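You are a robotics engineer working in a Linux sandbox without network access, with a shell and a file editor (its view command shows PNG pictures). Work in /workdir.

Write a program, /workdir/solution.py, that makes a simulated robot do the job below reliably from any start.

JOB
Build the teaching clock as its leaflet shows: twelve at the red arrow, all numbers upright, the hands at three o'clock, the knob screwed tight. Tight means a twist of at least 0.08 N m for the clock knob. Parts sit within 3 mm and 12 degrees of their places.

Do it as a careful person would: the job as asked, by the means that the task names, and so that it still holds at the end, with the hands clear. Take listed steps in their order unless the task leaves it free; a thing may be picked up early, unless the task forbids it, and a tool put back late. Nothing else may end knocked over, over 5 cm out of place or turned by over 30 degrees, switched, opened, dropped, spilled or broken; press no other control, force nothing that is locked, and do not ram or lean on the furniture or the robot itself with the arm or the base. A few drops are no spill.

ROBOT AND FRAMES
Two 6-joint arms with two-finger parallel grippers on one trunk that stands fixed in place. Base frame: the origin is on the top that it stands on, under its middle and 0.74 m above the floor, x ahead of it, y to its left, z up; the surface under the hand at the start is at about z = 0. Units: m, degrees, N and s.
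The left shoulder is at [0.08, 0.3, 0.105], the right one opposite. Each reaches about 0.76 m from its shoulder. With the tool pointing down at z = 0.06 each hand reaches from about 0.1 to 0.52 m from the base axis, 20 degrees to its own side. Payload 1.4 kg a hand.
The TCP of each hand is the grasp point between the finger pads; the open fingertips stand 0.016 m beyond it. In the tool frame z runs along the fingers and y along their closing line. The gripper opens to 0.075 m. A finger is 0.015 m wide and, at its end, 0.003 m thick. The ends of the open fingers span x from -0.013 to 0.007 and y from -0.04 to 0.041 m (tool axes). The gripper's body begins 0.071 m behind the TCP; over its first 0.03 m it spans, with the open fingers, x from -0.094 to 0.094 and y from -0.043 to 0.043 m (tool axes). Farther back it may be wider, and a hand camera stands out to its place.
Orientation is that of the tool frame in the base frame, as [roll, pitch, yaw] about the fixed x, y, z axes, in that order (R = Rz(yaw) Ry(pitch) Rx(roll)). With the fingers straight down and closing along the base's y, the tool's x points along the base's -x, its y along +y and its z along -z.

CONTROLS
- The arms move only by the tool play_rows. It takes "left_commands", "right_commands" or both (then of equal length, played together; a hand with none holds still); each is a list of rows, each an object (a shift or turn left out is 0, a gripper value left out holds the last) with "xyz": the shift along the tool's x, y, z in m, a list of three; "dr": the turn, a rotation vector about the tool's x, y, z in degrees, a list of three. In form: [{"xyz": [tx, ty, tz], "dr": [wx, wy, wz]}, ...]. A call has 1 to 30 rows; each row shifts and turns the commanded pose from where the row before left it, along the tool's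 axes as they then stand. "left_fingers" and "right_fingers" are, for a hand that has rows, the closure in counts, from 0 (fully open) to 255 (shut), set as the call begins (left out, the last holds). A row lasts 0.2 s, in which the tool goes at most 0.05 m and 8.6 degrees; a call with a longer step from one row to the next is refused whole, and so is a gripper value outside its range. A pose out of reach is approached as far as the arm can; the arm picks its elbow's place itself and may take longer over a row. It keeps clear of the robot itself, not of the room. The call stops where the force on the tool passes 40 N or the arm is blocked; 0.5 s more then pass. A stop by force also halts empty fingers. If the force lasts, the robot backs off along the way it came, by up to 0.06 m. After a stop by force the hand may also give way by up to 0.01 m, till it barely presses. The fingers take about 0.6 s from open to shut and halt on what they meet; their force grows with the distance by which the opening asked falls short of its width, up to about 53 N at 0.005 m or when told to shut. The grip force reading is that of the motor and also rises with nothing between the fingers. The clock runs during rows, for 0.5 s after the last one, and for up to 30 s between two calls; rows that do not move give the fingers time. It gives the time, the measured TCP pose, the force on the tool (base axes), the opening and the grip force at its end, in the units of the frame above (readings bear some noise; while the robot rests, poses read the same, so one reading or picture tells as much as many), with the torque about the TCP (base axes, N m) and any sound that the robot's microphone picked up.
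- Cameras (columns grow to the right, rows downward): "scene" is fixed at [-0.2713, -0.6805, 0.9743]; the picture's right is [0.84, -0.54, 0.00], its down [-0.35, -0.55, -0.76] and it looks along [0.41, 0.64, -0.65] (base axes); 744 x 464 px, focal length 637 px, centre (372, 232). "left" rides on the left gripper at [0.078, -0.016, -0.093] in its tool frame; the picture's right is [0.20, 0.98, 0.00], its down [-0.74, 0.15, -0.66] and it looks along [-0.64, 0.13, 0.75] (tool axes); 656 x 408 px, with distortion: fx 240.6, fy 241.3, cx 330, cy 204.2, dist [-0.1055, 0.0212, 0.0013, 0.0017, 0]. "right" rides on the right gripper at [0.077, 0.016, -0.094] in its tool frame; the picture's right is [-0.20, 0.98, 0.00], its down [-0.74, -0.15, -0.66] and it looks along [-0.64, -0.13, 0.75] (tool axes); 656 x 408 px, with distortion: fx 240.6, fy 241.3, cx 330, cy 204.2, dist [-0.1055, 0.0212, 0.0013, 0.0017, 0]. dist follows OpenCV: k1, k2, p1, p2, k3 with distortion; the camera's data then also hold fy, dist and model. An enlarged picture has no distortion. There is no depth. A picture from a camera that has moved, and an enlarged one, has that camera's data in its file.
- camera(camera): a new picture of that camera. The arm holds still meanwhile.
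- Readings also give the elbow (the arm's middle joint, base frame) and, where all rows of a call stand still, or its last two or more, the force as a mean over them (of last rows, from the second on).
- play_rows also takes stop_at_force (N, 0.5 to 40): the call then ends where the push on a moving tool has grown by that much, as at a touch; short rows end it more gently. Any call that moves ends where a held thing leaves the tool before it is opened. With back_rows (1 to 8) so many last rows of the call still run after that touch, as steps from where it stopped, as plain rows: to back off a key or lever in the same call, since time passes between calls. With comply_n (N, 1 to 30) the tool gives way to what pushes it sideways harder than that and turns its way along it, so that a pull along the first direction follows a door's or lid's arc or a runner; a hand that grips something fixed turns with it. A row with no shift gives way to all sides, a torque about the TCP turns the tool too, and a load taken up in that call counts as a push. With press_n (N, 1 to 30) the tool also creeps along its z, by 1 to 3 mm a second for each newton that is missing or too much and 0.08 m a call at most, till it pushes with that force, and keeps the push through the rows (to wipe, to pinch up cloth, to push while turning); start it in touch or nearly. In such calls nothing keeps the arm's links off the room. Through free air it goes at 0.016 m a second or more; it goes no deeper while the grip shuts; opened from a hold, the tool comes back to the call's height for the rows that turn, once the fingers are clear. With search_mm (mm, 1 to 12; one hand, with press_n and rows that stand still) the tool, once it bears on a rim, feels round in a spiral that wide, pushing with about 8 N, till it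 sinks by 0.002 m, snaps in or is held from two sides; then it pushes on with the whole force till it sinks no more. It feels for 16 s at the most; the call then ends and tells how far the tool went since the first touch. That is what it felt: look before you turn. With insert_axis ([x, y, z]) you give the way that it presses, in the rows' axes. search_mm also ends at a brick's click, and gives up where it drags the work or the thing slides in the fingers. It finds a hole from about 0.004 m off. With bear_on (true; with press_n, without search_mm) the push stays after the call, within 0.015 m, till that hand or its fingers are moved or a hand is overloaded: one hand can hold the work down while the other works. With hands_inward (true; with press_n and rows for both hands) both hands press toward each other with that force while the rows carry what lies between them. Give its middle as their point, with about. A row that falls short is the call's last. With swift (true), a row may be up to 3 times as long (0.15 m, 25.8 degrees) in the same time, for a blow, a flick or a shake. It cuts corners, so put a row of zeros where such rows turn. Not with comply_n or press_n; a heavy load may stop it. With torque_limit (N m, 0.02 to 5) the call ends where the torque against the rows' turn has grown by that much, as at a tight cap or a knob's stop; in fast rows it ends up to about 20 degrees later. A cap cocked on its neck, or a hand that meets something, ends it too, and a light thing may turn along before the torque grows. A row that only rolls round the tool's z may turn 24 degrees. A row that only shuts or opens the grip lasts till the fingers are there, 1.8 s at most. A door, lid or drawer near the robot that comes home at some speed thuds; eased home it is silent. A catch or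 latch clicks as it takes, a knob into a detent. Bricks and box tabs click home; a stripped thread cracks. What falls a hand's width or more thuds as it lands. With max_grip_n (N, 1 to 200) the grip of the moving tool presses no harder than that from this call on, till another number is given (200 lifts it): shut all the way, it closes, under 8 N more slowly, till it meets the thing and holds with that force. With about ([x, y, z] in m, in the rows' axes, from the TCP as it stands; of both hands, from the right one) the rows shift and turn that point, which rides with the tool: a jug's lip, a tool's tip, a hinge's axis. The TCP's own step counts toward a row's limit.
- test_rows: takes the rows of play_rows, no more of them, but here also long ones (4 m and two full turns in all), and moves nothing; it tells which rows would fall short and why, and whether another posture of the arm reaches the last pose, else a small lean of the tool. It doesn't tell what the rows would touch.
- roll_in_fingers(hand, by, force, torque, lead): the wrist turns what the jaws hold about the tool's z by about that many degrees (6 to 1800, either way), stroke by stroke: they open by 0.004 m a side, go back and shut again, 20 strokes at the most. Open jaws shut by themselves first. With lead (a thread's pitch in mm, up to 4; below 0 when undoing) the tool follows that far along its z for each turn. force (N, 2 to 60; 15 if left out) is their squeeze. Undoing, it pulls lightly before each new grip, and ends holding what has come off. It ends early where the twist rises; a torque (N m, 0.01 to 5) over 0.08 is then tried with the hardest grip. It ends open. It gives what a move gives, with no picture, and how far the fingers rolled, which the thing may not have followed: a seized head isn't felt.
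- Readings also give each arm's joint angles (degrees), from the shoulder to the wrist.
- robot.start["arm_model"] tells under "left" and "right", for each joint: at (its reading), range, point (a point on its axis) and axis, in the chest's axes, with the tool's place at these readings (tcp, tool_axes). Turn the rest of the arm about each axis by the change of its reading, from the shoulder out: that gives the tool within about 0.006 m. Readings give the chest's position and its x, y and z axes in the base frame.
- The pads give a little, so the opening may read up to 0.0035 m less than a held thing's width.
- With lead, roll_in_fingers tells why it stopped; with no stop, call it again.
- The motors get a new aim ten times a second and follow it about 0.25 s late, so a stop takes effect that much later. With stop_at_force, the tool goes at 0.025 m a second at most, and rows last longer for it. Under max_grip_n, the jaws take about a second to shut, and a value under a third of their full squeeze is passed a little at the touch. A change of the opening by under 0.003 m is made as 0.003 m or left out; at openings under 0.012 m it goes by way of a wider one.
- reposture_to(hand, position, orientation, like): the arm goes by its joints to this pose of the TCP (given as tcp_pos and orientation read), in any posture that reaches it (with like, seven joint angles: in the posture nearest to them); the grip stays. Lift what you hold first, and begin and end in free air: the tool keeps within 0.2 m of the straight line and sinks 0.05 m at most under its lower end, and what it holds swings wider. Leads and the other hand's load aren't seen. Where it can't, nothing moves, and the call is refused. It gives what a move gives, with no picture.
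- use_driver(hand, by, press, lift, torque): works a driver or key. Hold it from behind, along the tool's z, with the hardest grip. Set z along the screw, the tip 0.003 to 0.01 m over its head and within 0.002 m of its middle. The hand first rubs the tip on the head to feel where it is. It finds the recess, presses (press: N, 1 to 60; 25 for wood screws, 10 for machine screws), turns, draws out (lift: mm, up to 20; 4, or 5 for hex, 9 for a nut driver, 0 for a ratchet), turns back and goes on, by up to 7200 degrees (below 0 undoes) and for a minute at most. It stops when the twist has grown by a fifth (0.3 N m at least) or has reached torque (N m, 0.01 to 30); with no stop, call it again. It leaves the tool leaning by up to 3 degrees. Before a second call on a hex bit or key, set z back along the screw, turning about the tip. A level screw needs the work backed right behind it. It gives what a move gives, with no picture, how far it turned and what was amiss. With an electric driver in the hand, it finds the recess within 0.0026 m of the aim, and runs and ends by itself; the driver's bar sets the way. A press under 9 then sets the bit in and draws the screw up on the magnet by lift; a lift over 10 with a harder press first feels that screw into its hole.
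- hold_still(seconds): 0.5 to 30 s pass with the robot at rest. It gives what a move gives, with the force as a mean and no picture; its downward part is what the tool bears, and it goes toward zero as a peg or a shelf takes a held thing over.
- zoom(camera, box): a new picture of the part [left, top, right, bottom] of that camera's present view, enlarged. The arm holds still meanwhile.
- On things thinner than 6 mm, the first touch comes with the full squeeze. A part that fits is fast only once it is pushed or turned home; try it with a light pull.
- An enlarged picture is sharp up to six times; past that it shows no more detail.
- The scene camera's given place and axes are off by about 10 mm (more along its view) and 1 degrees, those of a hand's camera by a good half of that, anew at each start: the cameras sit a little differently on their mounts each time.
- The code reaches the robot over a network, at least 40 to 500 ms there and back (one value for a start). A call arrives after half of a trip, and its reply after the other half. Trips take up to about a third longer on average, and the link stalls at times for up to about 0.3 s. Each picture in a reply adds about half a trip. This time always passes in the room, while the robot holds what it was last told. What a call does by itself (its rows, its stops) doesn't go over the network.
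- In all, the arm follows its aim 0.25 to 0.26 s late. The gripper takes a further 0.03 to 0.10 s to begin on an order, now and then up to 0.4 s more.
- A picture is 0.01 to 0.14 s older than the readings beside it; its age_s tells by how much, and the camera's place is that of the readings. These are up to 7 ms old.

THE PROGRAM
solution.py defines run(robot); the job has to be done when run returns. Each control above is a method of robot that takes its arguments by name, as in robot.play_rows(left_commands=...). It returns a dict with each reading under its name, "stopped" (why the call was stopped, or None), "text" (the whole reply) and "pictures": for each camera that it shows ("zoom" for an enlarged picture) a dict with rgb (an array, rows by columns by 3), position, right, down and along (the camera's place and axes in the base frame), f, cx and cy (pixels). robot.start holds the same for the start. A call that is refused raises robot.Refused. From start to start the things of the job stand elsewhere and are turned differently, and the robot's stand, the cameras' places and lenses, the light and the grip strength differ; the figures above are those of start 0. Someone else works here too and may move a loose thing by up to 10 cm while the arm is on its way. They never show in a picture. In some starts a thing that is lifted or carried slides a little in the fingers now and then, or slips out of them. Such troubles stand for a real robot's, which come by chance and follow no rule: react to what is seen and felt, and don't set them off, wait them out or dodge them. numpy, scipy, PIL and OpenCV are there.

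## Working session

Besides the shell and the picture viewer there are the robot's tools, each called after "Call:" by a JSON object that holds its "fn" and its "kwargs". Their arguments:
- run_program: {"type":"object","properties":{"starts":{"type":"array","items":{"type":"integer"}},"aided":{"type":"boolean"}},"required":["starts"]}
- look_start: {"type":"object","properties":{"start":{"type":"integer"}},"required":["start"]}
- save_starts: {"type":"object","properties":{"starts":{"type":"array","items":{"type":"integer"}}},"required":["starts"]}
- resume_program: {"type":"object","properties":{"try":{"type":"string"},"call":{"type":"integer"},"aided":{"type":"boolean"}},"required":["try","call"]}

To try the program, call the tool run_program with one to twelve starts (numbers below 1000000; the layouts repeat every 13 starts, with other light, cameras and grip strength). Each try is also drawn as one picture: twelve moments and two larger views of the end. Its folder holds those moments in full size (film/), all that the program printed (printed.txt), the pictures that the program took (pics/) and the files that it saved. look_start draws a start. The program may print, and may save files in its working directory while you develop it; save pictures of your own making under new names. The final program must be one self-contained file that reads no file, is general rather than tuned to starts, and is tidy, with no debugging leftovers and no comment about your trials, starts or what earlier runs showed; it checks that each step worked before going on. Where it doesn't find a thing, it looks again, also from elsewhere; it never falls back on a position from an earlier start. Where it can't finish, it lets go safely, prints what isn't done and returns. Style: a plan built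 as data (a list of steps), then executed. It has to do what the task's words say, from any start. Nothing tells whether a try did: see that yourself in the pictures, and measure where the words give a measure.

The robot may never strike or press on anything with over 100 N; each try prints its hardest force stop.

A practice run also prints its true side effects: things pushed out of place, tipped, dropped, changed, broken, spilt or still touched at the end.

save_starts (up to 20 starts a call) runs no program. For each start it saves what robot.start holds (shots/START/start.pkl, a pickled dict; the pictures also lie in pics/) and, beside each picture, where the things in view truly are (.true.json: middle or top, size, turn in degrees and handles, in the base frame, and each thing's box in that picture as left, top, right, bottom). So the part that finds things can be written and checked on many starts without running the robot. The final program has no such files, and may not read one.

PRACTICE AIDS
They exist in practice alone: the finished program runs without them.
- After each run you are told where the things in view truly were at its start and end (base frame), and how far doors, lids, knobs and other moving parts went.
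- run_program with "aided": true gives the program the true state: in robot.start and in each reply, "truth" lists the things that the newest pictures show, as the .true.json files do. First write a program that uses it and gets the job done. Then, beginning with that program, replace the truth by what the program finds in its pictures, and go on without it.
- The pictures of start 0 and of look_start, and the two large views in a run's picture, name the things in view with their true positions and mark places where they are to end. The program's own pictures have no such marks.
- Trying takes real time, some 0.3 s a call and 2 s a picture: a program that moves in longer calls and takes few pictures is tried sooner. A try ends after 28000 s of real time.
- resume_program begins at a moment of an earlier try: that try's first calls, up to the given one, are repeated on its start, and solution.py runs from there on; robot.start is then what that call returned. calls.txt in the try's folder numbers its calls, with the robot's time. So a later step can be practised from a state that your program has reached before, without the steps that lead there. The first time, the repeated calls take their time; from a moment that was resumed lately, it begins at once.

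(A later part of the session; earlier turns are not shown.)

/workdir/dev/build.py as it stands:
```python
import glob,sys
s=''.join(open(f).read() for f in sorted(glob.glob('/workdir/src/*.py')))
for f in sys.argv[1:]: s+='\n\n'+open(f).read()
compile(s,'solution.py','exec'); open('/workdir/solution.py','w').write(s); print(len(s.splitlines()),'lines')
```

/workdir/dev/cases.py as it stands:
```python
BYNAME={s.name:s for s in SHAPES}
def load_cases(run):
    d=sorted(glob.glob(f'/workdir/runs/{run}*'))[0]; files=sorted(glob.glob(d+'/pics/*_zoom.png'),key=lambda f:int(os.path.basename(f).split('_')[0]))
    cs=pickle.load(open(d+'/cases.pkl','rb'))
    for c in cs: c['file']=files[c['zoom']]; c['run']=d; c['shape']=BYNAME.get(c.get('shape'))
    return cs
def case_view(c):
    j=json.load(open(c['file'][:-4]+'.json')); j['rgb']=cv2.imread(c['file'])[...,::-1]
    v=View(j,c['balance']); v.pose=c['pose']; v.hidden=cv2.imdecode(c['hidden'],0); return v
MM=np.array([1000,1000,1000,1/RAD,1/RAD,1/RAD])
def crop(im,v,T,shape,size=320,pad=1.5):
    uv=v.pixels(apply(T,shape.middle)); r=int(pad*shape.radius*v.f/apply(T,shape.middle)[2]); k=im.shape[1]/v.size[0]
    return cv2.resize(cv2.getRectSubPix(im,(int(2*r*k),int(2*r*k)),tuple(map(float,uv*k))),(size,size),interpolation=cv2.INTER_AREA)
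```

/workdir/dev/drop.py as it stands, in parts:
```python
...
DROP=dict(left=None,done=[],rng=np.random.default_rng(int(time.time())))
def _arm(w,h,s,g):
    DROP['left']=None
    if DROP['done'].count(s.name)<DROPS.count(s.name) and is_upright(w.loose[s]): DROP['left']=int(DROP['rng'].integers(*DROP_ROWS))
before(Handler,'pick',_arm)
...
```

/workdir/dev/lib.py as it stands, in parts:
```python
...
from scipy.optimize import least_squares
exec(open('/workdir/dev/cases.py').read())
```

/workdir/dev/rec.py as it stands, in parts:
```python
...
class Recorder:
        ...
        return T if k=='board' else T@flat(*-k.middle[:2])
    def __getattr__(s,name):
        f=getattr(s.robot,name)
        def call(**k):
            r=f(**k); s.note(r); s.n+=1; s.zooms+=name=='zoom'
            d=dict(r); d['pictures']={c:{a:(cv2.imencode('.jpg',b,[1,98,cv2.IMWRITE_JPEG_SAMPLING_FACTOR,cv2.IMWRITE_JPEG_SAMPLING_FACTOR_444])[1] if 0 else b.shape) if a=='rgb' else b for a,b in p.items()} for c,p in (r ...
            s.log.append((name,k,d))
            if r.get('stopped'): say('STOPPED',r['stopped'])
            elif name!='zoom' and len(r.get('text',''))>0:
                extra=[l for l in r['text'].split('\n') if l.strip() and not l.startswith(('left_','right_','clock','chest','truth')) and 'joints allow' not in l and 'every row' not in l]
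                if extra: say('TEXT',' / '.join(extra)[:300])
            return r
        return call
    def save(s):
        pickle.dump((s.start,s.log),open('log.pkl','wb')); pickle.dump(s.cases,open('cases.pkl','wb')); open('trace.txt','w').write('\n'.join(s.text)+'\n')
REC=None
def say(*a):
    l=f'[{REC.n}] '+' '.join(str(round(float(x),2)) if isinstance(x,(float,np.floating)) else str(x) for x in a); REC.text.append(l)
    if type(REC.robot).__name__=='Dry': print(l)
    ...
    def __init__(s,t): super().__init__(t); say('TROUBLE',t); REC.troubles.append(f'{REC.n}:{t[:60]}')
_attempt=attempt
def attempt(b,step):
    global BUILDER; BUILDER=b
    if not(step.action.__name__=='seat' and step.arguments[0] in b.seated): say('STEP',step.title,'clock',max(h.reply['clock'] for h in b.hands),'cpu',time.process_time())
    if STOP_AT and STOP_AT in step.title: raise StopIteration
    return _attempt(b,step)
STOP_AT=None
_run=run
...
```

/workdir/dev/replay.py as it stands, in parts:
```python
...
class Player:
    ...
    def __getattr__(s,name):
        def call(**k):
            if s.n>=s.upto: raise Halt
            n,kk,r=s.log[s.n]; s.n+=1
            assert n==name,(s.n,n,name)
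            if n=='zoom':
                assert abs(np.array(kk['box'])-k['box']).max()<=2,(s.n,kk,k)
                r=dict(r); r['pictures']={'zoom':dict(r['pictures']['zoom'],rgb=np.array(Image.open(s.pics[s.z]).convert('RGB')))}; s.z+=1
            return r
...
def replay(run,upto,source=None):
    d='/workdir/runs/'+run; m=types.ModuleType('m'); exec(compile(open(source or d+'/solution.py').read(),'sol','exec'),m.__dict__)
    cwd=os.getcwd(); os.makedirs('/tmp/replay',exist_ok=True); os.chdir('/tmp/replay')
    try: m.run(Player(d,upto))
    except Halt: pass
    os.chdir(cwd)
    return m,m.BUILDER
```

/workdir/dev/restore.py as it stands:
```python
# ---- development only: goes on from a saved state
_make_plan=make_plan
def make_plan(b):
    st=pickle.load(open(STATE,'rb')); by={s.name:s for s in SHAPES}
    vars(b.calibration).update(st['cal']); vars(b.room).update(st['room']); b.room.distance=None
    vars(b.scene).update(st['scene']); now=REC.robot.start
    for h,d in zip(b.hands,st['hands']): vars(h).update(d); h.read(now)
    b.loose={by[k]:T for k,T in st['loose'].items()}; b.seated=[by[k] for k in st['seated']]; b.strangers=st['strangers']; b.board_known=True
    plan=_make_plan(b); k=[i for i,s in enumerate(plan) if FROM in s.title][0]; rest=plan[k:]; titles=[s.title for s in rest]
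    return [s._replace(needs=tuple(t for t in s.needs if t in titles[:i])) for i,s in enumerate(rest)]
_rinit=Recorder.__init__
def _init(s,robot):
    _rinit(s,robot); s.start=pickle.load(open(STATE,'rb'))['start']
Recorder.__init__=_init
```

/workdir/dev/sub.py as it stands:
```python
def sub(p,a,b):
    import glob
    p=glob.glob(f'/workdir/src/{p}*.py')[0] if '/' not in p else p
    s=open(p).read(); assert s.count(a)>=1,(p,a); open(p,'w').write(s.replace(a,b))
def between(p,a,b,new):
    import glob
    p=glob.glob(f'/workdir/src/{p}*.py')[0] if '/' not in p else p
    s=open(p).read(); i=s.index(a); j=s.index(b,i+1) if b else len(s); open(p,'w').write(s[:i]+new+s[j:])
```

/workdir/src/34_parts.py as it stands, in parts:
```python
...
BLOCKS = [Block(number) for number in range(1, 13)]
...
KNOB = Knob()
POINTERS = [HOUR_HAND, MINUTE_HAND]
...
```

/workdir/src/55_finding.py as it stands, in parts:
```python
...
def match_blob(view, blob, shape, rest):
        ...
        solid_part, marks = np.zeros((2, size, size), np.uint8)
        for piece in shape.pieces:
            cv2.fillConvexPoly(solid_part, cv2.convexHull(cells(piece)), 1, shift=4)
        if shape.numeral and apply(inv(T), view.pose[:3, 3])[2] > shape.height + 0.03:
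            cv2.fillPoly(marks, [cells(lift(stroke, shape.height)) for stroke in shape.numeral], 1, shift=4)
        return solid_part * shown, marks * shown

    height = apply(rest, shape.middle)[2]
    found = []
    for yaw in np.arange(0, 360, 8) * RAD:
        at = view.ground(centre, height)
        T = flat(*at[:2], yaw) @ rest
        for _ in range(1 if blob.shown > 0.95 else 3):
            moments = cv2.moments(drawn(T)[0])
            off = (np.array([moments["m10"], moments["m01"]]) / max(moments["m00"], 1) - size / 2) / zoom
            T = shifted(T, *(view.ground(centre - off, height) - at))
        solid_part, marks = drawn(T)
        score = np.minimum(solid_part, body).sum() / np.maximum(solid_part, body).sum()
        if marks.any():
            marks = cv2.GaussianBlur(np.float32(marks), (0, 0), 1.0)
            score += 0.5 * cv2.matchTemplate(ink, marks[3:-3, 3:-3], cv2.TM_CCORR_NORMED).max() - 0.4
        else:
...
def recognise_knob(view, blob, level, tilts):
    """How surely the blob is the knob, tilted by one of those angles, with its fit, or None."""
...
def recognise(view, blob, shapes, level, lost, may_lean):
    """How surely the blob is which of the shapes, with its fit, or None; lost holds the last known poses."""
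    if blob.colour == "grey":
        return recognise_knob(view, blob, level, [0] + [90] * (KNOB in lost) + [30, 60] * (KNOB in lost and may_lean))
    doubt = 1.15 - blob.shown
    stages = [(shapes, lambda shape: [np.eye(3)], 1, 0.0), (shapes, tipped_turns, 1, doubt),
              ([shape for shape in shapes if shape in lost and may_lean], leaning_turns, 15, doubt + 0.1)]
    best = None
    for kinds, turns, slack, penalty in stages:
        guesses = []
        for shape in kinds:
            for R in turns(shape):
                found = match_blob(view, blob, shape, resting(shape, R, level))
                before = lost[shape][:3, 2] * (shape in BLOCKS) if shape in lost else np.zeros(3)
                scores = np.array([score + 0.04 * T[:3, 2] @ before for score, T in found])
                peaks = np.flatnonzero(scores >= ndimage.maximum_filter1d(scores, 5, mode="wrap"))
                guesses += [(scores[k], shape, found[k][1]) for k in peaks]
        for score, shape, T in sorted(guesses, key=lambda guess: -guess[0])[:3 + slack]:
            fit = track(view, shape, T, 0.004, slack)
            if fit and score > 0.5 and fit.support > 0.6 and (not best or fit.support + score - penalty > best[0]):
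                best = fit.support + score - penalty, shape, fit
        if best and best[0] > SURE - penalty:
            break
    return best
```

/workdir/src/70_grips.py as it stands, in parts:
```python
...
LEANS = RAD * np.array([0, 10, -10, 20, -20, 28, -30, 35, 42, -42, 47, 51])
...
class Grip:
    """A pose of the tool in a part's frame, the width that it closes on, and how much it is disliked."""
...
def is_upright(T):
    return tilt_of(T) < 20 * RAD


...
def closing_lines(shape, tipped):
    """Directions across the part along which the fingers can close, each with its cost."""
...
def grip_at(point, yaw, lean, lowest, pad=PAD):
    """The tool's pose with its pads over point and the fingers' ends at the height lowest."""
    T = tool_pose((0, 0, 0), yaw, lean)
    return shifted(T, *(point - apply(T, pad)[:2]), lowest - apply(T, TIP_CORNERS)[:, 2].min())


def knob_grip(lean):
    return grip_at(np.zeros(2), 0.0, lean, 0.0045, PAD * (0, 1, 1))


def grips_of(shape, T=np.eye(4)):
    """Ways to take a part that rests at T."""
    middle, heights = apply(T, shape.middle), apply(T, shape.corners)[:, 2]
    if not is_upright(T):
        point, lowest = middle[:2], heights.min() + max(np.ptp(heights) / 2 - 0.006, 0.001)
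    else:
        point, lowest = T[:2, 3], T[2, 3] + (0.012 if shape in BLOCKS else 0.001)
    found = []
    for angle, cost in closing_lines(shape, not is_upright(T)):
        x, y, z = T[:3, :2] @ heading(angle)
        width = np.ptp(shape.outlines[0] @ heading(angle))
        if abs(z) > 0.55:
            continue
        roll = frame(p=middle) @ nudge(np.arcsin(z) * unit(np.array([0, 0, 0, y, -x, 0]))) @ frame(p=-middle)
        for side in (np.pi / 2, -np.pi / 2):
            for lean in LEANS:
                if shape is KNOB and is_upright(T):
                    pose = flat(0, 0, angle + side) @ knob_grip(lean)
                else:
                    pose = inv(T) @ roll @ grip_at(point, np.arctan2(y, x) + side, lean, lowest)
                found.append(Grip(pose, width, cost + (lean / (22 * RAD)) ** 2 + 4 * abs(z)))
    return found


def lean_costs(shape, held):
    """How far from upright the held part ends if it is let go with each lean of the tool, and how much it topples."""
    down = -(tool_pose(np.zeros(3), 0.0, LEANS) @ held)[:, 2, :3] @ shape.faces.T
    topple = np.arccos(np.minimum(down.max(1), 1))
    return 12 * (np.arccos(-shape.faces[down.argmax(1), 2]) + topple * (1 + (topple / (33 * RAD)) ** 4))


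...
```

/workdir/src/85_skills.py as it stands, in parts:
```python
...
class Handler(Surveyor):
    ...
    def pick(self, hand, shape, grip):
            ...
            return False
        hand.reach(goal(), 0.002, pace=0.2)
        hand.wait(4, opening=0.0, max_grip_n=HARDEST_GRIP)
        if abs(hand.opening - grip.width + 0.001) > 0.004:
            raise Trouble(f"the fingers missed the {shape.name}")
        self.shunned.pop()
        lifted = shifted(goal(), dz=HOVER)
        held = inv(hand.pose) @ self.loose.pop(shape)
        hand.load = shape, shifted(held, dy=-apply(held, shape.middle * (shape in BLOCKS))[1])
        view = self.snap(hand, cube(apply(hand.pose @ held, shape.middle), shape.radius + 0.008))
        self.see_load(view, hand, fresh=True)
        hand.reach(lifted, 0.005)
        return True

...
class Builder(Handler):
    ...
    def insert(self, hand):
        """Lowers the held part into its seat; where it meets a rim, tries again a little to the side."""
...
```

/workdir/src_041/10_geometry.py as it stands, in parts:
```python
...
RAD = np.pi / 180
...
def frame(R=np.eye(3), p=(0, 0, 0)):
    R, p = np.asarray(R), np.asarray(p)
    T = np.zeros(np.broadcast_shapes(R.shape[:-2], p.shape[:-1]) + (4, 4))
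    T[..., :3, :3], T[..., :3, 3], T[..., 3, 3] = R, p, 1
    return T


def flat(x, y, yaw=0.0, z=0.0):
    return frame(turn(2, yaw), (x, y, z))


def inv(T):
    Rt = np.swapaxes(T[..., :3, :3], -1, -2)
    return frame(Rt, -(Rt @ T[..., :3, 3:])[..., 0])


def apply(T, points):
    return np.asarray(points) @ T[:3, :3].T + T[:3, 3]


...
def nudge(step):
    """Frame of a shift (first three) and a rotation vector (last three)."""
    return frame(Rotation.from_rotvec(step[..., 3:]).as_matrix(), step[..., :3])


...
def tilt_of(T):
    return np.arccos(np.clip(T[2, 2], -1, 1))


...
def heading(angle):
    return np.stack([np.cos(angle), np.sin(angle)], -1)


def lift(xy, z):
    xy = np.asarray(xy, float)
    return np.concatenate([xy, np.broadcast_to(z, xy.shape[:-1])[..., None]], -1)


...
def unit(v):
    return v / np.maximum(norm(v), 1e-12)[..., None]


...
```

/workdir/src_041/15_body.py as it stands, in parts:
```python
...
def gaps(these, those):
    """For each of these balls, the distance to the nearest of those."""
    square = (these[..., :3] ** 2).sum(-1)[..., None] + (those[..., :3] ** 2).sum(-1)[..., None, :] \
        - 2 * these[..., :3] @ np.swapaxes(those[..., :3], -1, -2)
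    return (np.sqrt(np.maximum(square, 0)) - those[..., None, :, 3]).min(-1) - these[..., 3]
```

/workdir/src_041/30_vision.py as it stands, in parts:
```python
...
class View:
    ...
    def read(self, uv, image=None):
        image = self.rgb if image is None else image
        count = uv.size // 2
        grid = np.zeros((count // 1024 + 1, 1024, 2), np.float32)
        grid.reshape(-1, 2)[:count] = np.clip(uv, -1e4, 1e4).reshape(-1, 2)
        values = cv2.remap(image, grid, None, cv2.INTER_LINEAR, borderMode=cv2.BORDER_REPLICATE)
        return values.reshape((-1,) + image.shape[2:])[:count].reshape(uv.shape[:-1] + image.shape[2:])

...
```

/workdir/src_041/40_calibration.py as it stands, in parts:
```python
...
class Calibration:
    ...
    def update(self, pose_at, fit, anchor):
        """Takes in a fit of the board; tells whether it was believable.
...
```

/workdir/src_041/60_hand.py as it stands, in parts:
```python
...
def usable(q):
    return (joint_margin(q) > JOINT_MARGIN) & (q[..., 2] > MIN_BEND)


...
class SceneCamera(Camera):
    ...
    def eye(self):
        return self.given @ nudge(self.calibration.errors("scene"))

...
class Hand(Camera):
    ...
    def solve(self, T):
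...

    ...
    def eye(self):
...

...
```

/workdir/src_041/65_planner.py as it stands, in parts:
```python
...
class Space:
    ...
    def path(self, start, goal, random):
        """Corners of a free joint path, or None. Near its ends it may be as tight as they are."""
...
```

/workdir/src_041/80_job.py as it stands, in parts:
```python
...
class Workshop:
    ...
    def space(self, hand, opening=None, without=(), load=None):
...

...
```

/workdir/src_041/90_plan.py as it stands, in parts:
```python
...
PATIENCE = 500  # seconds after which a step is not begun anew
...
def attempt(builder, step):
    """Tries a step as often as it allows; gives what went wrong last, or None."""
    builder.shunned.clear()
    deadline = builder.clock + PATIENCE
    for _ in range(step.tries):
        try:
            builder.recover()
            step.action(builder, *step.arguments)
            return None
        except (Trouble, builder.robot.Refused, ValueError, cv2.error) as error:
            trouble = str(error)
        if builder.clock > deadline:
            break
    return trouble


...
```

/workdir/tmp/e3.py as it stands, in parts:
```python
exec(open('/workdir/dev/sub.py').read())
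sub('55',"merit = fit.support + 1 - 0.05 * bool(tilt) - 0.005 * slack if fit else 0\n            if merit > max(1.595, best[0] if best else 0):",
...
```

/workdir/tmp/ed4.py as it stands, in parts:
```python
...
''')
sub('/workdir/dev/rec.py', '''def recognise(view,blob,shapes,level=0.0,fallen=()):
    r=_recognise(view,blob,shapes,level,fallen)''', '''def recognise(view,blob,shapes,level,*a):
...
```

View /workdir/tmp/a.png

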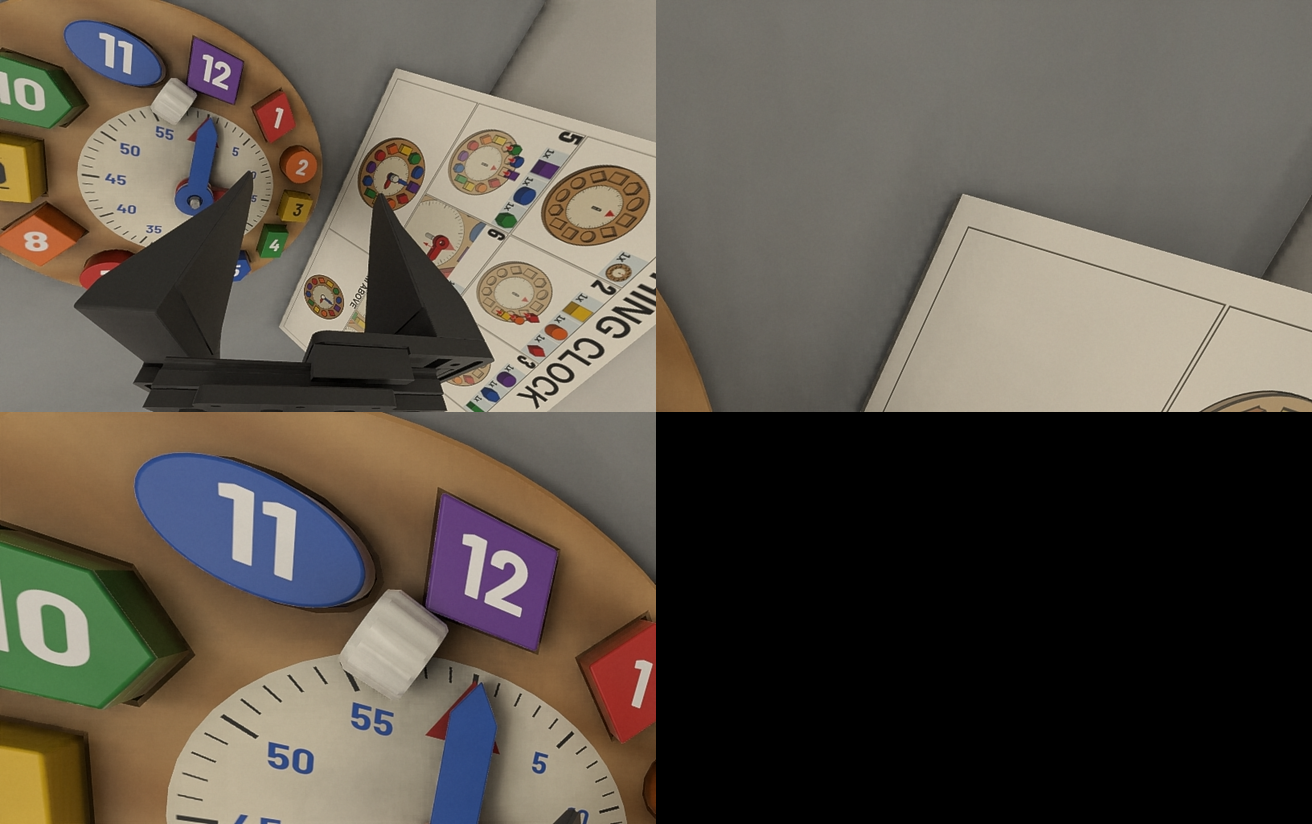

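```bash
cd /workdir; cat > tmp/e4.py <<'E'
exec(open('/workdir/dev/sub.py').read())
sub('55','''        return recognise_knob(view, blob, level, [0] + [90] * (KNOB in lost) + [30, 60] * (KNOB in lost and may_lean))
''','''        return recognise_knob(view, blob, level, (0,) if KNOB not in lost else (0, 90, 30, 60) if may_lean else (0, 90))
''')
sub('70','''    found = []
    for angle, cost in closing_lines(shape, not is_upright(T)):
        x, y, z = T[:3, :2] @ heading(angle)
        width = np.ptp(shape.outlines[0] @ heading(angle))
        if abs(z) > 0.55:
''','''    lines = [(lift(heading(angle), 0.0), cost) for angle, cost in closing_lines(shape, not is_upright(T))]
    found = []
    for line, cost in lines + [(np.array([0, 0, 1]), 2.0)] * (shape not in POINTERS):
        x, y, z = T[:3, :3] @ line
        width = np.ptp(shape.pieces[0] @ line)
        if abs(z) > 0.55:
''')
sub('70',"pose = flat(0, 0, angle + side) @ knob_grip(lean)","pose = flat(0, 0, np.arctan2(line[1], line[0]) + side) @ knob_grip(lean)")
sub('85',"shape.middle * (shape in BLOCKS))[1])","shape.middle * (shape not in POINTERS))[1])")
sub('90','''        except (Trouble, builder.robot.Refused, ValueError, cv2.error) as error:
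            trouble = str(error)
''','''        except Exception as error:  # whatever it is, the hands are to be brought to safety
            trouble = str(error) or type(error).__name__
''')
sub('/workdir/dev/rec.py','''    return _attempt(b,step)
''','''    def logged(*a):
        try: return step.action(*a)
        except Trouble: raise
        except Exception as e: say('EXCEPTION',traceback.format_exc()); REC.troubles.append(f'{REC.n}:EXCEPTION {e!r}'); raise
    return _attempt(b,step._replace(action=logged))
''')
sub('/workdir/dev/rec.py','''_attempt=attempt
''','''_recover=Handler.recover
def recover(w):
    try: return _recover(w)
    except Trouble: raise
    except Exception as e: say('EXCEPTION',traceback.format_exc()); REC.troubles.append(f'{REC.n}:EXCEPTION {e!r}'); raise
Handler.recover=recover
_attempt=attempt
''')
sub('/workdir/dev/drop.py',"DROP['left']=int(DROP['rng'].integers(*DROP_ROWS))","DROP['left']=FIXED[len(DROP['done'])] if len(DROP['done'])<len(globals().get('FIXED',())) else int(DROP['rng'].integers(*DROP_ROWS))")
E
python tmp/e4.py; cat > tmp/cfg.py <<'E'
STATE='/workdir/tmp/state_038_start54_390.pkl'; FROM='put the knob'; DROPS=['knob']*6; DROP_ROWS=(6,19); PATIENCE=1500; FIXED=[18]
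E
python dev/build.py dev/rec.py tmp/cfg.py dev/drop.py dev/restore.py
```

```text
3183 lines
```

Call:
{"fn": "resume_program", "kwargs": {"try": "038_start54", "call": 390, "aided": true}}

```text
start 54: the program ran to its end; ended at 635 s after 56 calls; force stops 0; side effects: none; picture: runs/043_start54/film.png
truly, at the start (base frame, m): clock board middle [0.375, 0.122, 0.025], turned -43.0 degrees; number two block middle [0.682, 0.292, 0.013], turned -35.0 degrees; number three block middle [0.139, -0.175, 0.013], turned -47.0 degrees; number four block middle [0.345, 0.35, 0.013], turned -9.0 degrees; number five block middle [0.183, -0.004, 0.013], turned 45.0 degrees; number six block middle [0.146, -0.051, 0.013], turned 158.0 degrees; number seven block middle [0.578, 0.229, 0.013], turned 27.0 degrees; number eight block middle [0.265, -0.05, 0.013], turned 81.0 degrees; number nine block middle [0.469, 0.355, 0.013], turned 163.0 degrees; number ten block middle [0.27, 0.31, 0.013], turned -11.0 degrees; number eleven block middle [0.437, 0.297, 0.013], turned -64.0 degrees; number twelve block middle [0.504, 0.464, 0.013], turned -112.0 degrees; hour hand middle [0.405, 0.487, 0.005], turned 150.0 degrees; minute hand middle [0.079, -0.08, 0.005], turned -131.0 degrees; clock knob middle [0.436, 0.419, 0.008], turned 113.0 degrees; teaching clock leaflet middle [0.54, -0.077, 0.133], turned -134.0 degrees
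truly, at the end (base frame, m): clock board middle [0.375, 0.122, 0.025], turned -43.0 degrees; number one block middle [0.465, 0.15, 0.022], turned -42.0 degrees; number two block middle [0.468, 0.101, 0.022], turned -42.0 degrees; number three block middle [0.444, 0.058, 0.022], turned -42.0 degrees; number four block middle [0.403, 0.031, 0.022], turned -43.0 degrees; number five block middle [0.354, 0.03, 0.022], turned -42.0 degrees; number six block middle [0.311, 0.052, 0.022], turned -42.0 degrees; number seven block middle [0.284, 0.094, 0.022], turned -43.0 degrees; number eight block middle [0.283, 0.143, 0.022], turned -42.0 degrees; number nine block middle [0.305, 0.186, 0.022], turned -42.0 degrees; number ten block middle [0.346, 0.212, 0.022], turned -42.0 degrees; number eleven block middle [0.395, 0.215, 0.022], turned -43.0 degrees; number twelve block middle [0.438, 0.192, 0.022], turned -43.0 degrees; hour hand middle [0.387, 0.111, 0.024], turned -132.0 degrees; minute hand middle [0.393, 0.141, 0.032], turned -42.0 degrees; clock knob middle [0.405, 0.184, 0.033], turned 20.0 degrees
Not done: put the knob in its place (the knob is out of reach)
Not done: screw the knob tight (could not put the knob in its place)
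Not done: set the hands to three o'clock (could not screw the knob tight)
56 calls 30 pics 10 cpu; ['13:the left arm does not get there: dropped', '23:the knob is out of reach', '27:the knob is out of reach', '30:the knob is out of reach', '33:the knob is out of reach', '37:the knob is out of reach', '40:the knob is out of reach', '43:the knob is out of reach', '46:the knob is out of reach', '49:the knob is out of reach', '52:the knob is out of reach', '55:the knob is out of reach']
```

```bash
cd /workdir; cat runs/043_start54/trace.txt | cut -c1-200 | sed -n 11,30p; cat > tmp/kn3.py <<'E'
import sys; sys.path.insert(0,'/workdir/dev')
from replay import *
m,b=replay('043_start54',23); globals().update({k:v for k,v in vars(m).items() if not k.startswith('__')})
T=b.loose[KNOB]; print(inv(b.board)@T*[1,1,1,1000], apply(inv(b.board)@T,KNOB.middle)*1000)
grips=grips_of(KNOB,T); h=b.hands[0]
for g in grips:
    P=T@g.pose; q=h.solve(P)
    if usable(q) and abs(180-tilt_of(P)/RAD)<25 and g.cost<3.1:
        print(round(g.width*1000),round(g.cost,1),round(180-tilt_of(P)/RAD),np.round(P[2,3]*1000),[np.round(b.space(h,g.width+p,[KNOB]).gaps(q,True)[2]*1000,1) for p in (0.016,0.008,0.004)])
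E
python tmp/kn3.py | head -50
```

```text
[13] DROPPED knob [376.9 119.  116.2]
[13] follow left 4 q [28. 27. 72. 77. 89.  7.] miss [ 3.5  3.  28.2]
[13] TROUBLE the left arm does not get there: dropped
[15] follow left 2 q [ 37.  11.  99.  44. 105. -80.] miss [-0.9  0.6 -0.2]
[16] look left
[18] recognise grey [39.7 19. ] ('knob', 1.89, 0.99)
[18] note knob err [-4.3  7.5  0. ] yaw 91 tilt 90 90 z 0.03
[20] identify left missing [] strangers [('grey', [62.0, 14.0]), ('grey', [36.0, -45.0]), ('grey', [43.0, 16.0]), ('grey', [43.0, -25.0])]
[21] follow left 2 q [ 41.   3. 107.  79. 116. -94.] miss [-0.   1.2  1.3]
[22] look left
[23] note knob err [-5.3  8.  -1.3] yaw 90 tilt 90 90 z 0.03
[23] TROUBLE the knob is out of reach
[25] follow left 3 q [-11.   6. 107.  61.  57.  74.] miss [-1.  -0.1  0.4]
[26] look left
[27] note knob err [-3.4  7.3 -2.1] yaw 90 tilt 91 90 z 0.03
[27] TROUBLE the knob is out of reach
[28] follow left 3 q [ 43.  10.  99.  68. 112. -62.] miss [-0.6 -0.1 -0.8]
[29] look left
[30] note knob err [-3.8  7.5 -1.1] yaw 90 tilt 91 90 z 0.03
[30] TROUBLE the knob is out of reachTraceback (most recent call last):
  File "/workdir/tmp/kn3.py", line 4, in <module>
    T=b.loose[KNOB]; print(inv(b.board)@T*[1,1,1,1000], apply(inv(b.board)@T,KNOB.middle)*1000)
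      ~~~~~~~^^^^^^
KeyError: <m.Knob object at 0x7f30c9b9d2b0>
```

```bash
cd /workdir; sed -i 's/pickle.dump((s.start,s.log)/pickle.dump((s.robot.start,s.log)/' dev/rec.py; sed -i 's/assert n==name,(s.n,n,name)/assert n==name or print("MISMATCH",s.n,n,name) or s.halt()/; s/assert abs(np.array(kk\[.box.\])-k\[.box.\]).max()<=2,(s.n,kk,k)/assert abs(np.array(kk["box"])-k["box"]).max()<=2 or print("MISMATCH",s.n,kk,k) or s.halt()/; s/    def __getattr__(s,name):/    def halt(s): raise Halt\n    def __getattr__(s,name):/' dev/replay.py; python - <<'E'
import pickle
s0,l0=pickle.load(open('/workdir/runs/038_start54/log.pkl','rb'))
s,l=pickle.load(open('/workdir/runs/043_start54/log.pkl','rb'))
pickle.dump((l0[389][2],l),open('/workdir/runs/043_start54/log.pkl','wb'))
E
python tmp/kn3.py | head -50
```

```text
[0] Traceback (most recent call last):
  File "sol", line 3130, in run
  File "sol", line 3014, in run
  File "sol", line 3176, in make_plan
  File "sol", line 1633, in read
KeyError: 'left_orientation'
Traceback (most recent call last):
  File "/workdir/tmp/kn3.py", line 3, in <module>
    m,b=replay('043_start54',23); globals().update({k:v for k,v in vars(m).items() if not k.startswith('__')})
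        ~~~~~~^^^^^^^^^^^^^^^^^^
  File "/workdir/dev/replay.py", line 24, in replay
    try: m.run(Player(d,upto))
         ~~~~~^^^^^^^^^^^^^^^^
  File "sol", line 3134, in run
NameError: name 'BUILDER' is not defined
```

```bash
cd /workdir; python - <<'E'
import pickle
s0,l0=pickle.load(open('/workdir/runs/038_start54/log.pkl','rb'))
s,l=pickle.load(open('/workdir/runs/043_start54/log.pkl','rb'))
print(l0[389][2].keys())
pickle.dump((l0[388][2],l),open('/workdir/runs/043_start54/log.pkl','wb'))
E
python tmp/kn3.py | head -50
```

```text
dict_keys(['stopped', 'text', '1.08 times; it has an f, cx and cy of its own', 'pictures'])
MISMATCH 4 play_rows zoomTraceback (most recent call last):
  File "/workdir/tmp/kn3.py", line 4, in <module>
    T=b.loose[KNOB]; print(inv(b.board)@T*[1,1,1,1000], apply(inv(b.board)@T,KNOB.middle)*1000)
      ~~~~~~~^^^^^^
KeyError: <m.Knob object at 0x7f034e9312b0>
```

```bash
cd /workdir; python - <<'E'
exec(open('/workdir/dev/sub.py').read())
sub('/workdir/dev/replay.py',"    def halt(s)","        s.pics=s.pics[-sum(l[0]=='zoom' for l in s.log):]\n    def halt(s)")
sub('/workdir/dev/cases.py',"    cs=pickle.load","    files=files[-sum(l[0]=='zoom' for l in pickle.load(open(d+'/log.pkl','rb'))[1]):]\n    cs=pickle.load")
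E
python tmp/kn3.py | head -50
```

```text
[[   0.    -0.5   -0.9  -14.2]
 [  -0.    -0.9    0.5   64.1]
 [  -1.    -0.    -0.    31.8]
 [   0.     0.     0.  1000. ]] [-20.8  67.7  31.7]
27 1.0 15 41.0 [np.float64(-3.2), np.float64(-4.3), np.float64(-4.3)]
27 1.2 18 42.0 [np.float64(-2.7), np.float64(-3.8), np.float64(-3.3)]
27 1.2 18 43.0 [np.float64(-2.9), np.float64(-3.9), np.float64(-4.4)]
27 1.9 25 42.0 [np.float64(-2.3), np.float64(-3.4), np.float64(-3.4)]
27 1.9 25 43.0 [np.float64(-2.6), np.float64(-3.7), np.float64(-4.2)]
27 0.0 0 42.0 [np.float64(-9.2), np.float64(-5.7), np.float64(-4.0)]
27 0.2 10 42.0 [np.float64(-7.7), np.float64(-5.6), np.float64(-3.8)]
27 0.2 10 43.0 [np.float64(-8.9), np.float64(-6.0), np.float64(-4.2)]
27 0.8 20 42.0 [np.float64(-6.2), np.float64(-5.4), np.float64(-3.7)]
27 0.8 20 44.0 [np.float64(-8.6), np.float64(-6.2), np.float64(-4.5)]
27 1.0 15 41.0 [np.float64(-7.8), np.float64(-4.4), np.float64(-3.4)]
27 1.2 18 42.0 [np.float64(-7.9), np.float64(-5.1), np.float64(-3.4)]
27 1.9 25 42.0 [np.float64(-8.1), np.float64(-4.7), np.float64(-3.2)]
27 1.9 25 43.0 [np.float64(-8.1), np.float64(-6.2), np.float64(-5.7)]
15 2.0 0 42.0 [np.float64(-8.0), np.float64(-4.2), np.float64(-2.6)]
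15 2.2 10 42.0 [np.float64(-7.8), np.float64(-4.2), np.float64(-2.2)]
15 2.2 10 43.0 [np.float64(-7.8), np.float64(-4.1), np.float64(-2.3)]
15 2.9 20 42.0 [np.float64(-6.4), np.float64(-4.2), np.float64(-2.2)]
15 2.9 20 44.0 [np.float64(-7.6), np.float64(-4.0), np.float64(-2.2)]
```

```bash
cd /workdir; python - <<'E'
exec(open('/workdir/dev/sub.py').read())
between('70','def grips_of(','def lean_costs(','''def grips_of(shape, T=np.eye(4)):
    """Ways to take a part that rests at T; one on its side can also be nipped by the top of its faces."""
    middle, heights = apply(T, shape.middle), apply(T, shape.corners)[:, 2]
    if not is_upright(T):
        point, lowest = middle[:2], heights.min() + max(np.ptp(heights) / 2 - 0.006, 0.001)
    else:
        point, lowest = T[:2, 3], T[2, 3] + (0.012 if shape in BLOCKS else 0.001)
    lines = [(lift(heading(angle), 0.0), cost, lowest) for angle, cost in closing_lines(shape, not is_upright(T))]
    if shape not in POINTERS:
        lines.append((np.array([0, 0, 1]), 2.0, heights.max() - 0.008))
    found = []
    for line, cost, lowest in lines:
        x, y, z = T[:3, :3] @ line
        if abs(z) > 0.55:
            continue
        roll = frame(p=middle) @ nudge(np.arcsin(z) * unit(np.array([0, 0, 0, y, -x, 0]))) @ frame(p=-middle)
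        for side in (np.pi / 2, -np.pi / 2):
            for lean in LEANS:
                if shape is KNOB and is_upright(T):
                    pose = flat(0, 0, np.arctan2(line[1], line[0]) + side) @ knob_grip(lean)
                else:
                    pose = inv(T) @ roll @ grip_at(point, np.arctan2(y, x) + side, lean, lowest)
                found.append(Grip(pose, np.ptp(shape.pieces[0] @ line), cost + (lean / (22 * RAD)) ** 2 + 4 * abs(z)))
    return found


''')
E
python dev/build.py dev/rec.py tmp/cfg.py dev/drop.py dev/restore.py
```

```text
3184 lines
```

Call:
{"fn": "resume_program", "kwargs": {"try": "038_start54", "call": 390, "aided": true}}

```text
start 54: the program ran to its end; ended at 1045 s after 280 calls; force stops 0; side effects: none; picture: runs/044_start54/film.png
truly, at the start (base frame, m): clock board middle [0.375, 0.122, 0.025], turned -43.0 degrees; number two block middle [0.682, 0.292, 0.013], turned -35.0 degrees; number three block middle [0.139, -0.175, 0.013], turned -47.0 degrees; number four block middle [0.345, 0.35, 0.013], turned -9.0 degrees; number five block middle [0.183, -0.004, 0.013], turned 45.0 degrees; number six block middle [0.146, -0.051, 0.013], turned 158.0 degrees; number seven block middle [0.578, 0.229, 0.013], turned 27.0 degrees; number eight block middle [0.265, -0.05, 0.013], turned 81.0 degrees; number nine block middle [0.469, 0.355, 0.013], turned 163.0 degrees; number ten block middle [0.27, 0.31, 0.013], turned -11.0 degrees; number eleven block middle [0.437, 0.297, 0.013], turned -64.0 degrees; number twelve block middle [0.504, 0.464, 0.013], turned -112.0 degrees; hour hand middle [0.405, 0.487, 0.005], turned 150.0 degrees; minute hand middle [0.079, -0.08, 0.005],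 turned -131.0 degrees; clock knob middle [0.436, 0.419, 0.008], turned 113.0 degrees; teaching clock leaflet middle [0.54, -0.077, 0.133], turned -134.0 degrees
truly, at the end (base frame, m): clock board middle [0.376, 0.122, 0.025], turned -44.0 degrees; number one block middle [0.467, 0.148, 0.022], turned -44.0 degrees; number two block middle [0.468, 0.098, 0.022], turned -44.0 degrees; number three block middle [0.444, 0.056, 0.022], turned -44.0 degrees; number four block middle [0.402, 0.03, 0.022], turned -45.0 degrees; number five block middle [0.353, 0.03, 0.022], turned -44.0 degrees; number six block middle [0.31, 0.054, 0.022], turned -44.0 degrees; number seven block middle [0.285, 0.096, 0.022], turned -44.0 degrees; number eight block middle [0.285, 0.145, 0.022], turned -44.0 degrees; number nine block middle [0.308, 0.188, 0.022], turned -44.0 degrees; number ten block middle [0.35, 0.213, 0.022], turned -44.0 degrees; number eleven block middle [0.399, 0.214, 0.022], turned -44.0 degrees; number twelve block middle [0.442, 0.19, 0.022], turned -45.0 degrees; hour hand middle [0.388, 0.111, 0.024], turned -132.0 degrees; minute hand middle [0.395, 0.141, 0.033], turned -44.0 degrees; clock knob middle [0.376, 0.122, 0.048], turned -49.0 degrees
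280 calls 90 pics 25 cpu; ['12:the left arm does not get there: dropped', '66:the left arm does not get there: dropped', '115:the left arm does not get there: dropped']
```

```bash
cd /workdir; grep -v "follow\|see_board\|glide\|identify\|look \|orbit" runs/044_start54/trace.txt | cut -c1-150 | head -130
```

```text
[0] STEP put the knob in its place clock 551.0 cpu 0.77
[0] PICK knob left width 27.0 cost 0.0 tilt 0 lean 0
[3] note knob err [-7.4  6.7  1.1] yaw -137 tilt 0 0 z 0.01
[5] note knob err [-6.8  5.1  1.2] yaw -123 tilt 0 0 z 0.01
[8] see_load sup 0.67 held [-1.8  0.2 23.2  0.3  0.  91.3] open 25.8
[12] DROPPED knob [374.  118.6 119.2]
[12] TROUBLE the left arm does not get there: dropped
[16] recognise grey [61.2 14.1] None
[17] recognise grey [39.6 18.9] ('knob', 1.89, 0.99)
[17] note knob err [-5.1  7.1  0. ] yaw 90 tilt 90 90 z 0.03
[18] recognise grey [39.7 18.9] None
[20] PICK knob left width 15.0 cost 4.53 tilt 90 lean 35
[23] note knob err [-6.4  7.4 -0. ] yaw 90 tilt 90 90 z 0.03
[25] note knob err [-6.3  7.2 -0.5] yaw 90 tilt 90 90 z 0.03
[28] see_load sup 0.85 held [  5.2  -7.6  21.3  47.8  95.4 -95.1] open 13.9
[29] PUT DOWN knob
[30] see_load sup 0.79 held [  5.2  -7.6  21.2  47.9  95.4 -95.1] open 13.9
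[34] note knob err [-7.  -1.1 -0.5] yaw -64 tilt 90 90 z 0.01
[34] put_down q [  0.  31.  76.  71. 101.  93.] lean 10.18
[37] note knob err [-6.2  7.   0.1] yaw -64 tilt 90 90 z 0.01
[37] PICK knob left width 27.0 cost 4.82 tilt 90 lean 47
[40] note knob err [-6.2  8.1 -1.6] yaw -73 tilt 90 90 z 0.01
[42] note knob err [-7.3  8.9 -0.6] yaw -66 tilt 89 90 z 0.01
[45] see_load sup 0.87 held [ -7.   -0.1  19.9 -55.2 -15.1 140.5] open 25.4
[46] PUT DOWN knob
[47] see_load sup 0.92 held [ -7.    0.   19.9 -55.2 -15.  140.5] open 25.4
[51] note knob err [-6.  12.  -0.5] yaw -19 tilt 0 0 z 0.01
[51] put_down q [-15.  40.  76.  70.  62.  76.] lean 29.97
[54] note knob err [-6.9  8.7  0.9] yaw -10 tilt 0 0 z 0.01
[54] PICK knob left width 27.0 cost 0.0 tilt 0 lean 0
[57] note knob err [-6.   9.3 -0.6] yaw -4 tilt 0 0 z 0.01
[59] note knob err [-5.9  8.9  0.2] yaw 0 tilt 0 0 z 0.01
[62] see_load sup 0.78 held [ -0.8   0.2  22.5   0.   -0.1 -60.4] open 25.4
[66] DROPPED knob [376.8 125.6 144.4]
[66] TROUBLE the left arm does not get there: dropped
[71] recognise grey [ 38.4 -10.6] None
[82] recognise grey [40.6 18.8] ('knob', 1.71, 0.86)
[82] note knob err [-3.7  7.2  0.1] yaw 102 tilt 44 41 z 0.03
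[86] note knob err [-4.8  7.2  0.6] yaw 101 tilt 44 41 z 0.03
[86] PICK knob left width 27.0 cost 1.37 tilt 44 lean 20
[89] note knob err [-4.2  6.2  2.1] yaw 103 tilt 44 41 z 0.03
[91] note knob err [-4.8  5.1  1.5] yaw 103 tilt 43 41 z 0.03
[94] see_load sup 0.88 held [  2.5   0.6  17.1 -14.3  49.9 -28.9] open 25.3
[95] PUT DOWN knob
[96] see_load sup 0.96 held [  2.6   0.6  17.2 -14.4  49.9 -28.8] open 25.3
[100] note knob err [-6.5  9.4 -0.5] yaw 92 tilt 0 0 z 0.01
[100] put_down q [ -1.  12. 119.   4.  66. -19.] lean 47.09
[103] note knob err [-4.7  8.9  1.3] yaw 99 tilt 0 0 z 0.01
[103] PICK knob left width 27.0 cost 0.0 tilt 0 lean 0
[106] note knob err [-5.4  6.   1.9] yaw 87 tilt 0 0 z 0.01
[108] note knob err [-5.6  6.4  0.2] yaw 85 tilt 0 0 z 0.01
[111] see_load sup 0.75 held [-1.   0.3 21.5 -0.  -0.1 89.8] open 25.6
[115] DROPPED knob [474.6 202.1  95.7]
[115] TROUBLE the left arm does not get there: dropped
[120] recognise grey [42.4 14.9] None
[121] recognise grey [52.9 26.7] ('knob', 1.79, 1.0)
[121] note knob err [-5.3  8.1 -0.5] yaw -174 tilt 180 180 z 0.01
[122] PICK knob left width 27.0 cost 1.86 tilt 180 lean 30
[125] note knob err [-5.4  8.2 -1.5] yaw 151 tilt 180 180 z 0.01
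[127] note knob err [-5.   7.7  0.4] yaw 143 tilt 180 180 z 0.01
[130] see_load sup 0.85 held [  -1.4    0.1    6.6 -125.6   96.1  -34.2] open 25.8
[131] PUT DOWN knob
[132] see_load sup 0.72 held [  -1.5    0.1    6.6 -125.6   96.2  -34.3] open 25.8
[136] note knob err [-3.3  8.3  0.5] yaw -160 tilt 90 90 z 0.01
[136] put_down q [-21.  25.  95.  49.  43. -74.] lean 46.84
[139] note knob err [-5.6  8.8  1.6] yaw -161 tilt 91 90 z 0.01
[139] PICK knob left width 27.0 cost 3.14 tilt 91 lean 35
[142] note knob err [-5.9  7.8 -1.3] yaw -161 tilt 90 90 z 0.01
[144] note knob err [-5.9  7.3 -1. ] yaw -161 tilt 90 90 z 0.01
[147] see_load sup 0.88 held [  2.6   0.2  16.9 -47.2  47.  -81.5] open 25.8
[148] PUT DOWN knob
[149] see_load sup 0.85 held [  2.6   0.2  16.9 -47.2  47.  -81.5] open 25.8
[153] note knob err [-6.8 10.  -0.5] yaw -175 tilt 0 0 z 0.01
[153] put_down q [-17.   9. 120.  12.  56. -33.] lean 47.03
[156] note knob err [-6.   6.4  1.4] yaw -160 tilt 0 0 z 0.01
[156] PICK knob left width 27.0 cost 0.0 tilt 0 lean 0
[159] note knob err [-6.1  8.5  0.5] yaw -149 tilt 0 0 z 0.01
[161] note knob err [-6.6  9.8 -0.5] yaw -152 tilt 0 0 z 0.01
[164] see_load sup 0.79 held [ -0.5  -0.   22.2  -0.4  -0.4 179.4] open 25.4
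[167] see_load sup 0.7 held [ -0.5   0.2  22.1  -0.4   0.1 179.4] open 25.3
[167] sight_seat [  -0.1   -0.5   26.2    0.5    0.6 -165.2] F [-0.3, -0.5, 0.9]
[169] see_load sup 0.72 held [ -0.5   0.3  22.1  -0.4   0.4 179.4] open 25.3
[169] sight_seat [  -0.    -0.6   15.6   -0.1    0.4 -165.3] F [-4.5, 1.6, -0.6]
[171] see_load None
[171] sight_seat [   0.6    0.3    2.5   -0.     0.4 -165.2] F [0.2, 0.1, 0.6]
[174] see_seated knob [-0.  -0.   3.4  0.1  0.  -0. ]
[174] STEP screw the knob tight clock 824.0 cpu 21.77
[174] plan_strokes left 0.0 -270.0 -430.0
[221] STOPPED stopped in row 28 (left hand): the torque grew by the amount asked; the commanded pose is now the measured one
[227] STOPPED stopped in row 13 (left hand): the torque grew by the amount asked; the commanded pose is now the measured one
[232] STOPPED stopped in row 3 (left hand): the torque grew by the amount asked; the commanded pose is now the measured one
[237] STOPPED stopped in row 3 (left hand): the torque grew by the amount asked; the commanded pose is now the measured one
[242] STOPPED stopped in row 3 (left hand): the torque grew by the amount asked; the commanded pose is now the measured one
[245] see_seated knob [-0.   0.   0.3 -0.  -0.1 -0. ]
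[245] STEP set the hands to three o'clock clock 991.9 cpu 23.08
[247] see_seated hour hand [ 0.   0.6  0.  -1.   0.3  0.6]
[247] see_seated minute hand [-0.  -0.2 -0.  -0.1  0.1 -7.9]
[254] plan_strokes left 0.0 -270.0 -430.0
[259] STOPPED stopped in row 6 (left hand): the torque grew by the amount asked; the commanded pose is now the measured one
[264] STOPPED stopped in row 3 (left hand): the torque grew by the amount asked; the commanded pose is now the measured one
[269] STOPPED stopped in row 3 (left hand): the torque grew by the amount asked; the commanded pose is now the measured one
[274] STOPPED stopped in row 3 (left hand): the torque grew by the amount asked; the commanded pose is now the measured one
[277] see_seated knob [-0.   0.   0.2 -0.  -0.1  0. ]
[279] see_seated hour hand [ 0.2 -0.1  0.1 -7.4 -0.1  2.2]
[279] see_seated minute hand [ 0.1  0.1  0.2 -2.5  0.1 -0.3]
[279] STEP take the hands clear clock 1040.7 cpu 24.77
```

```bash
cd /workdir; python dev/build.py; cp solution.py tmp/solution_045.py; python dev/build.py dev/rec.py
```

```text
3020 lines
3139 lines
```

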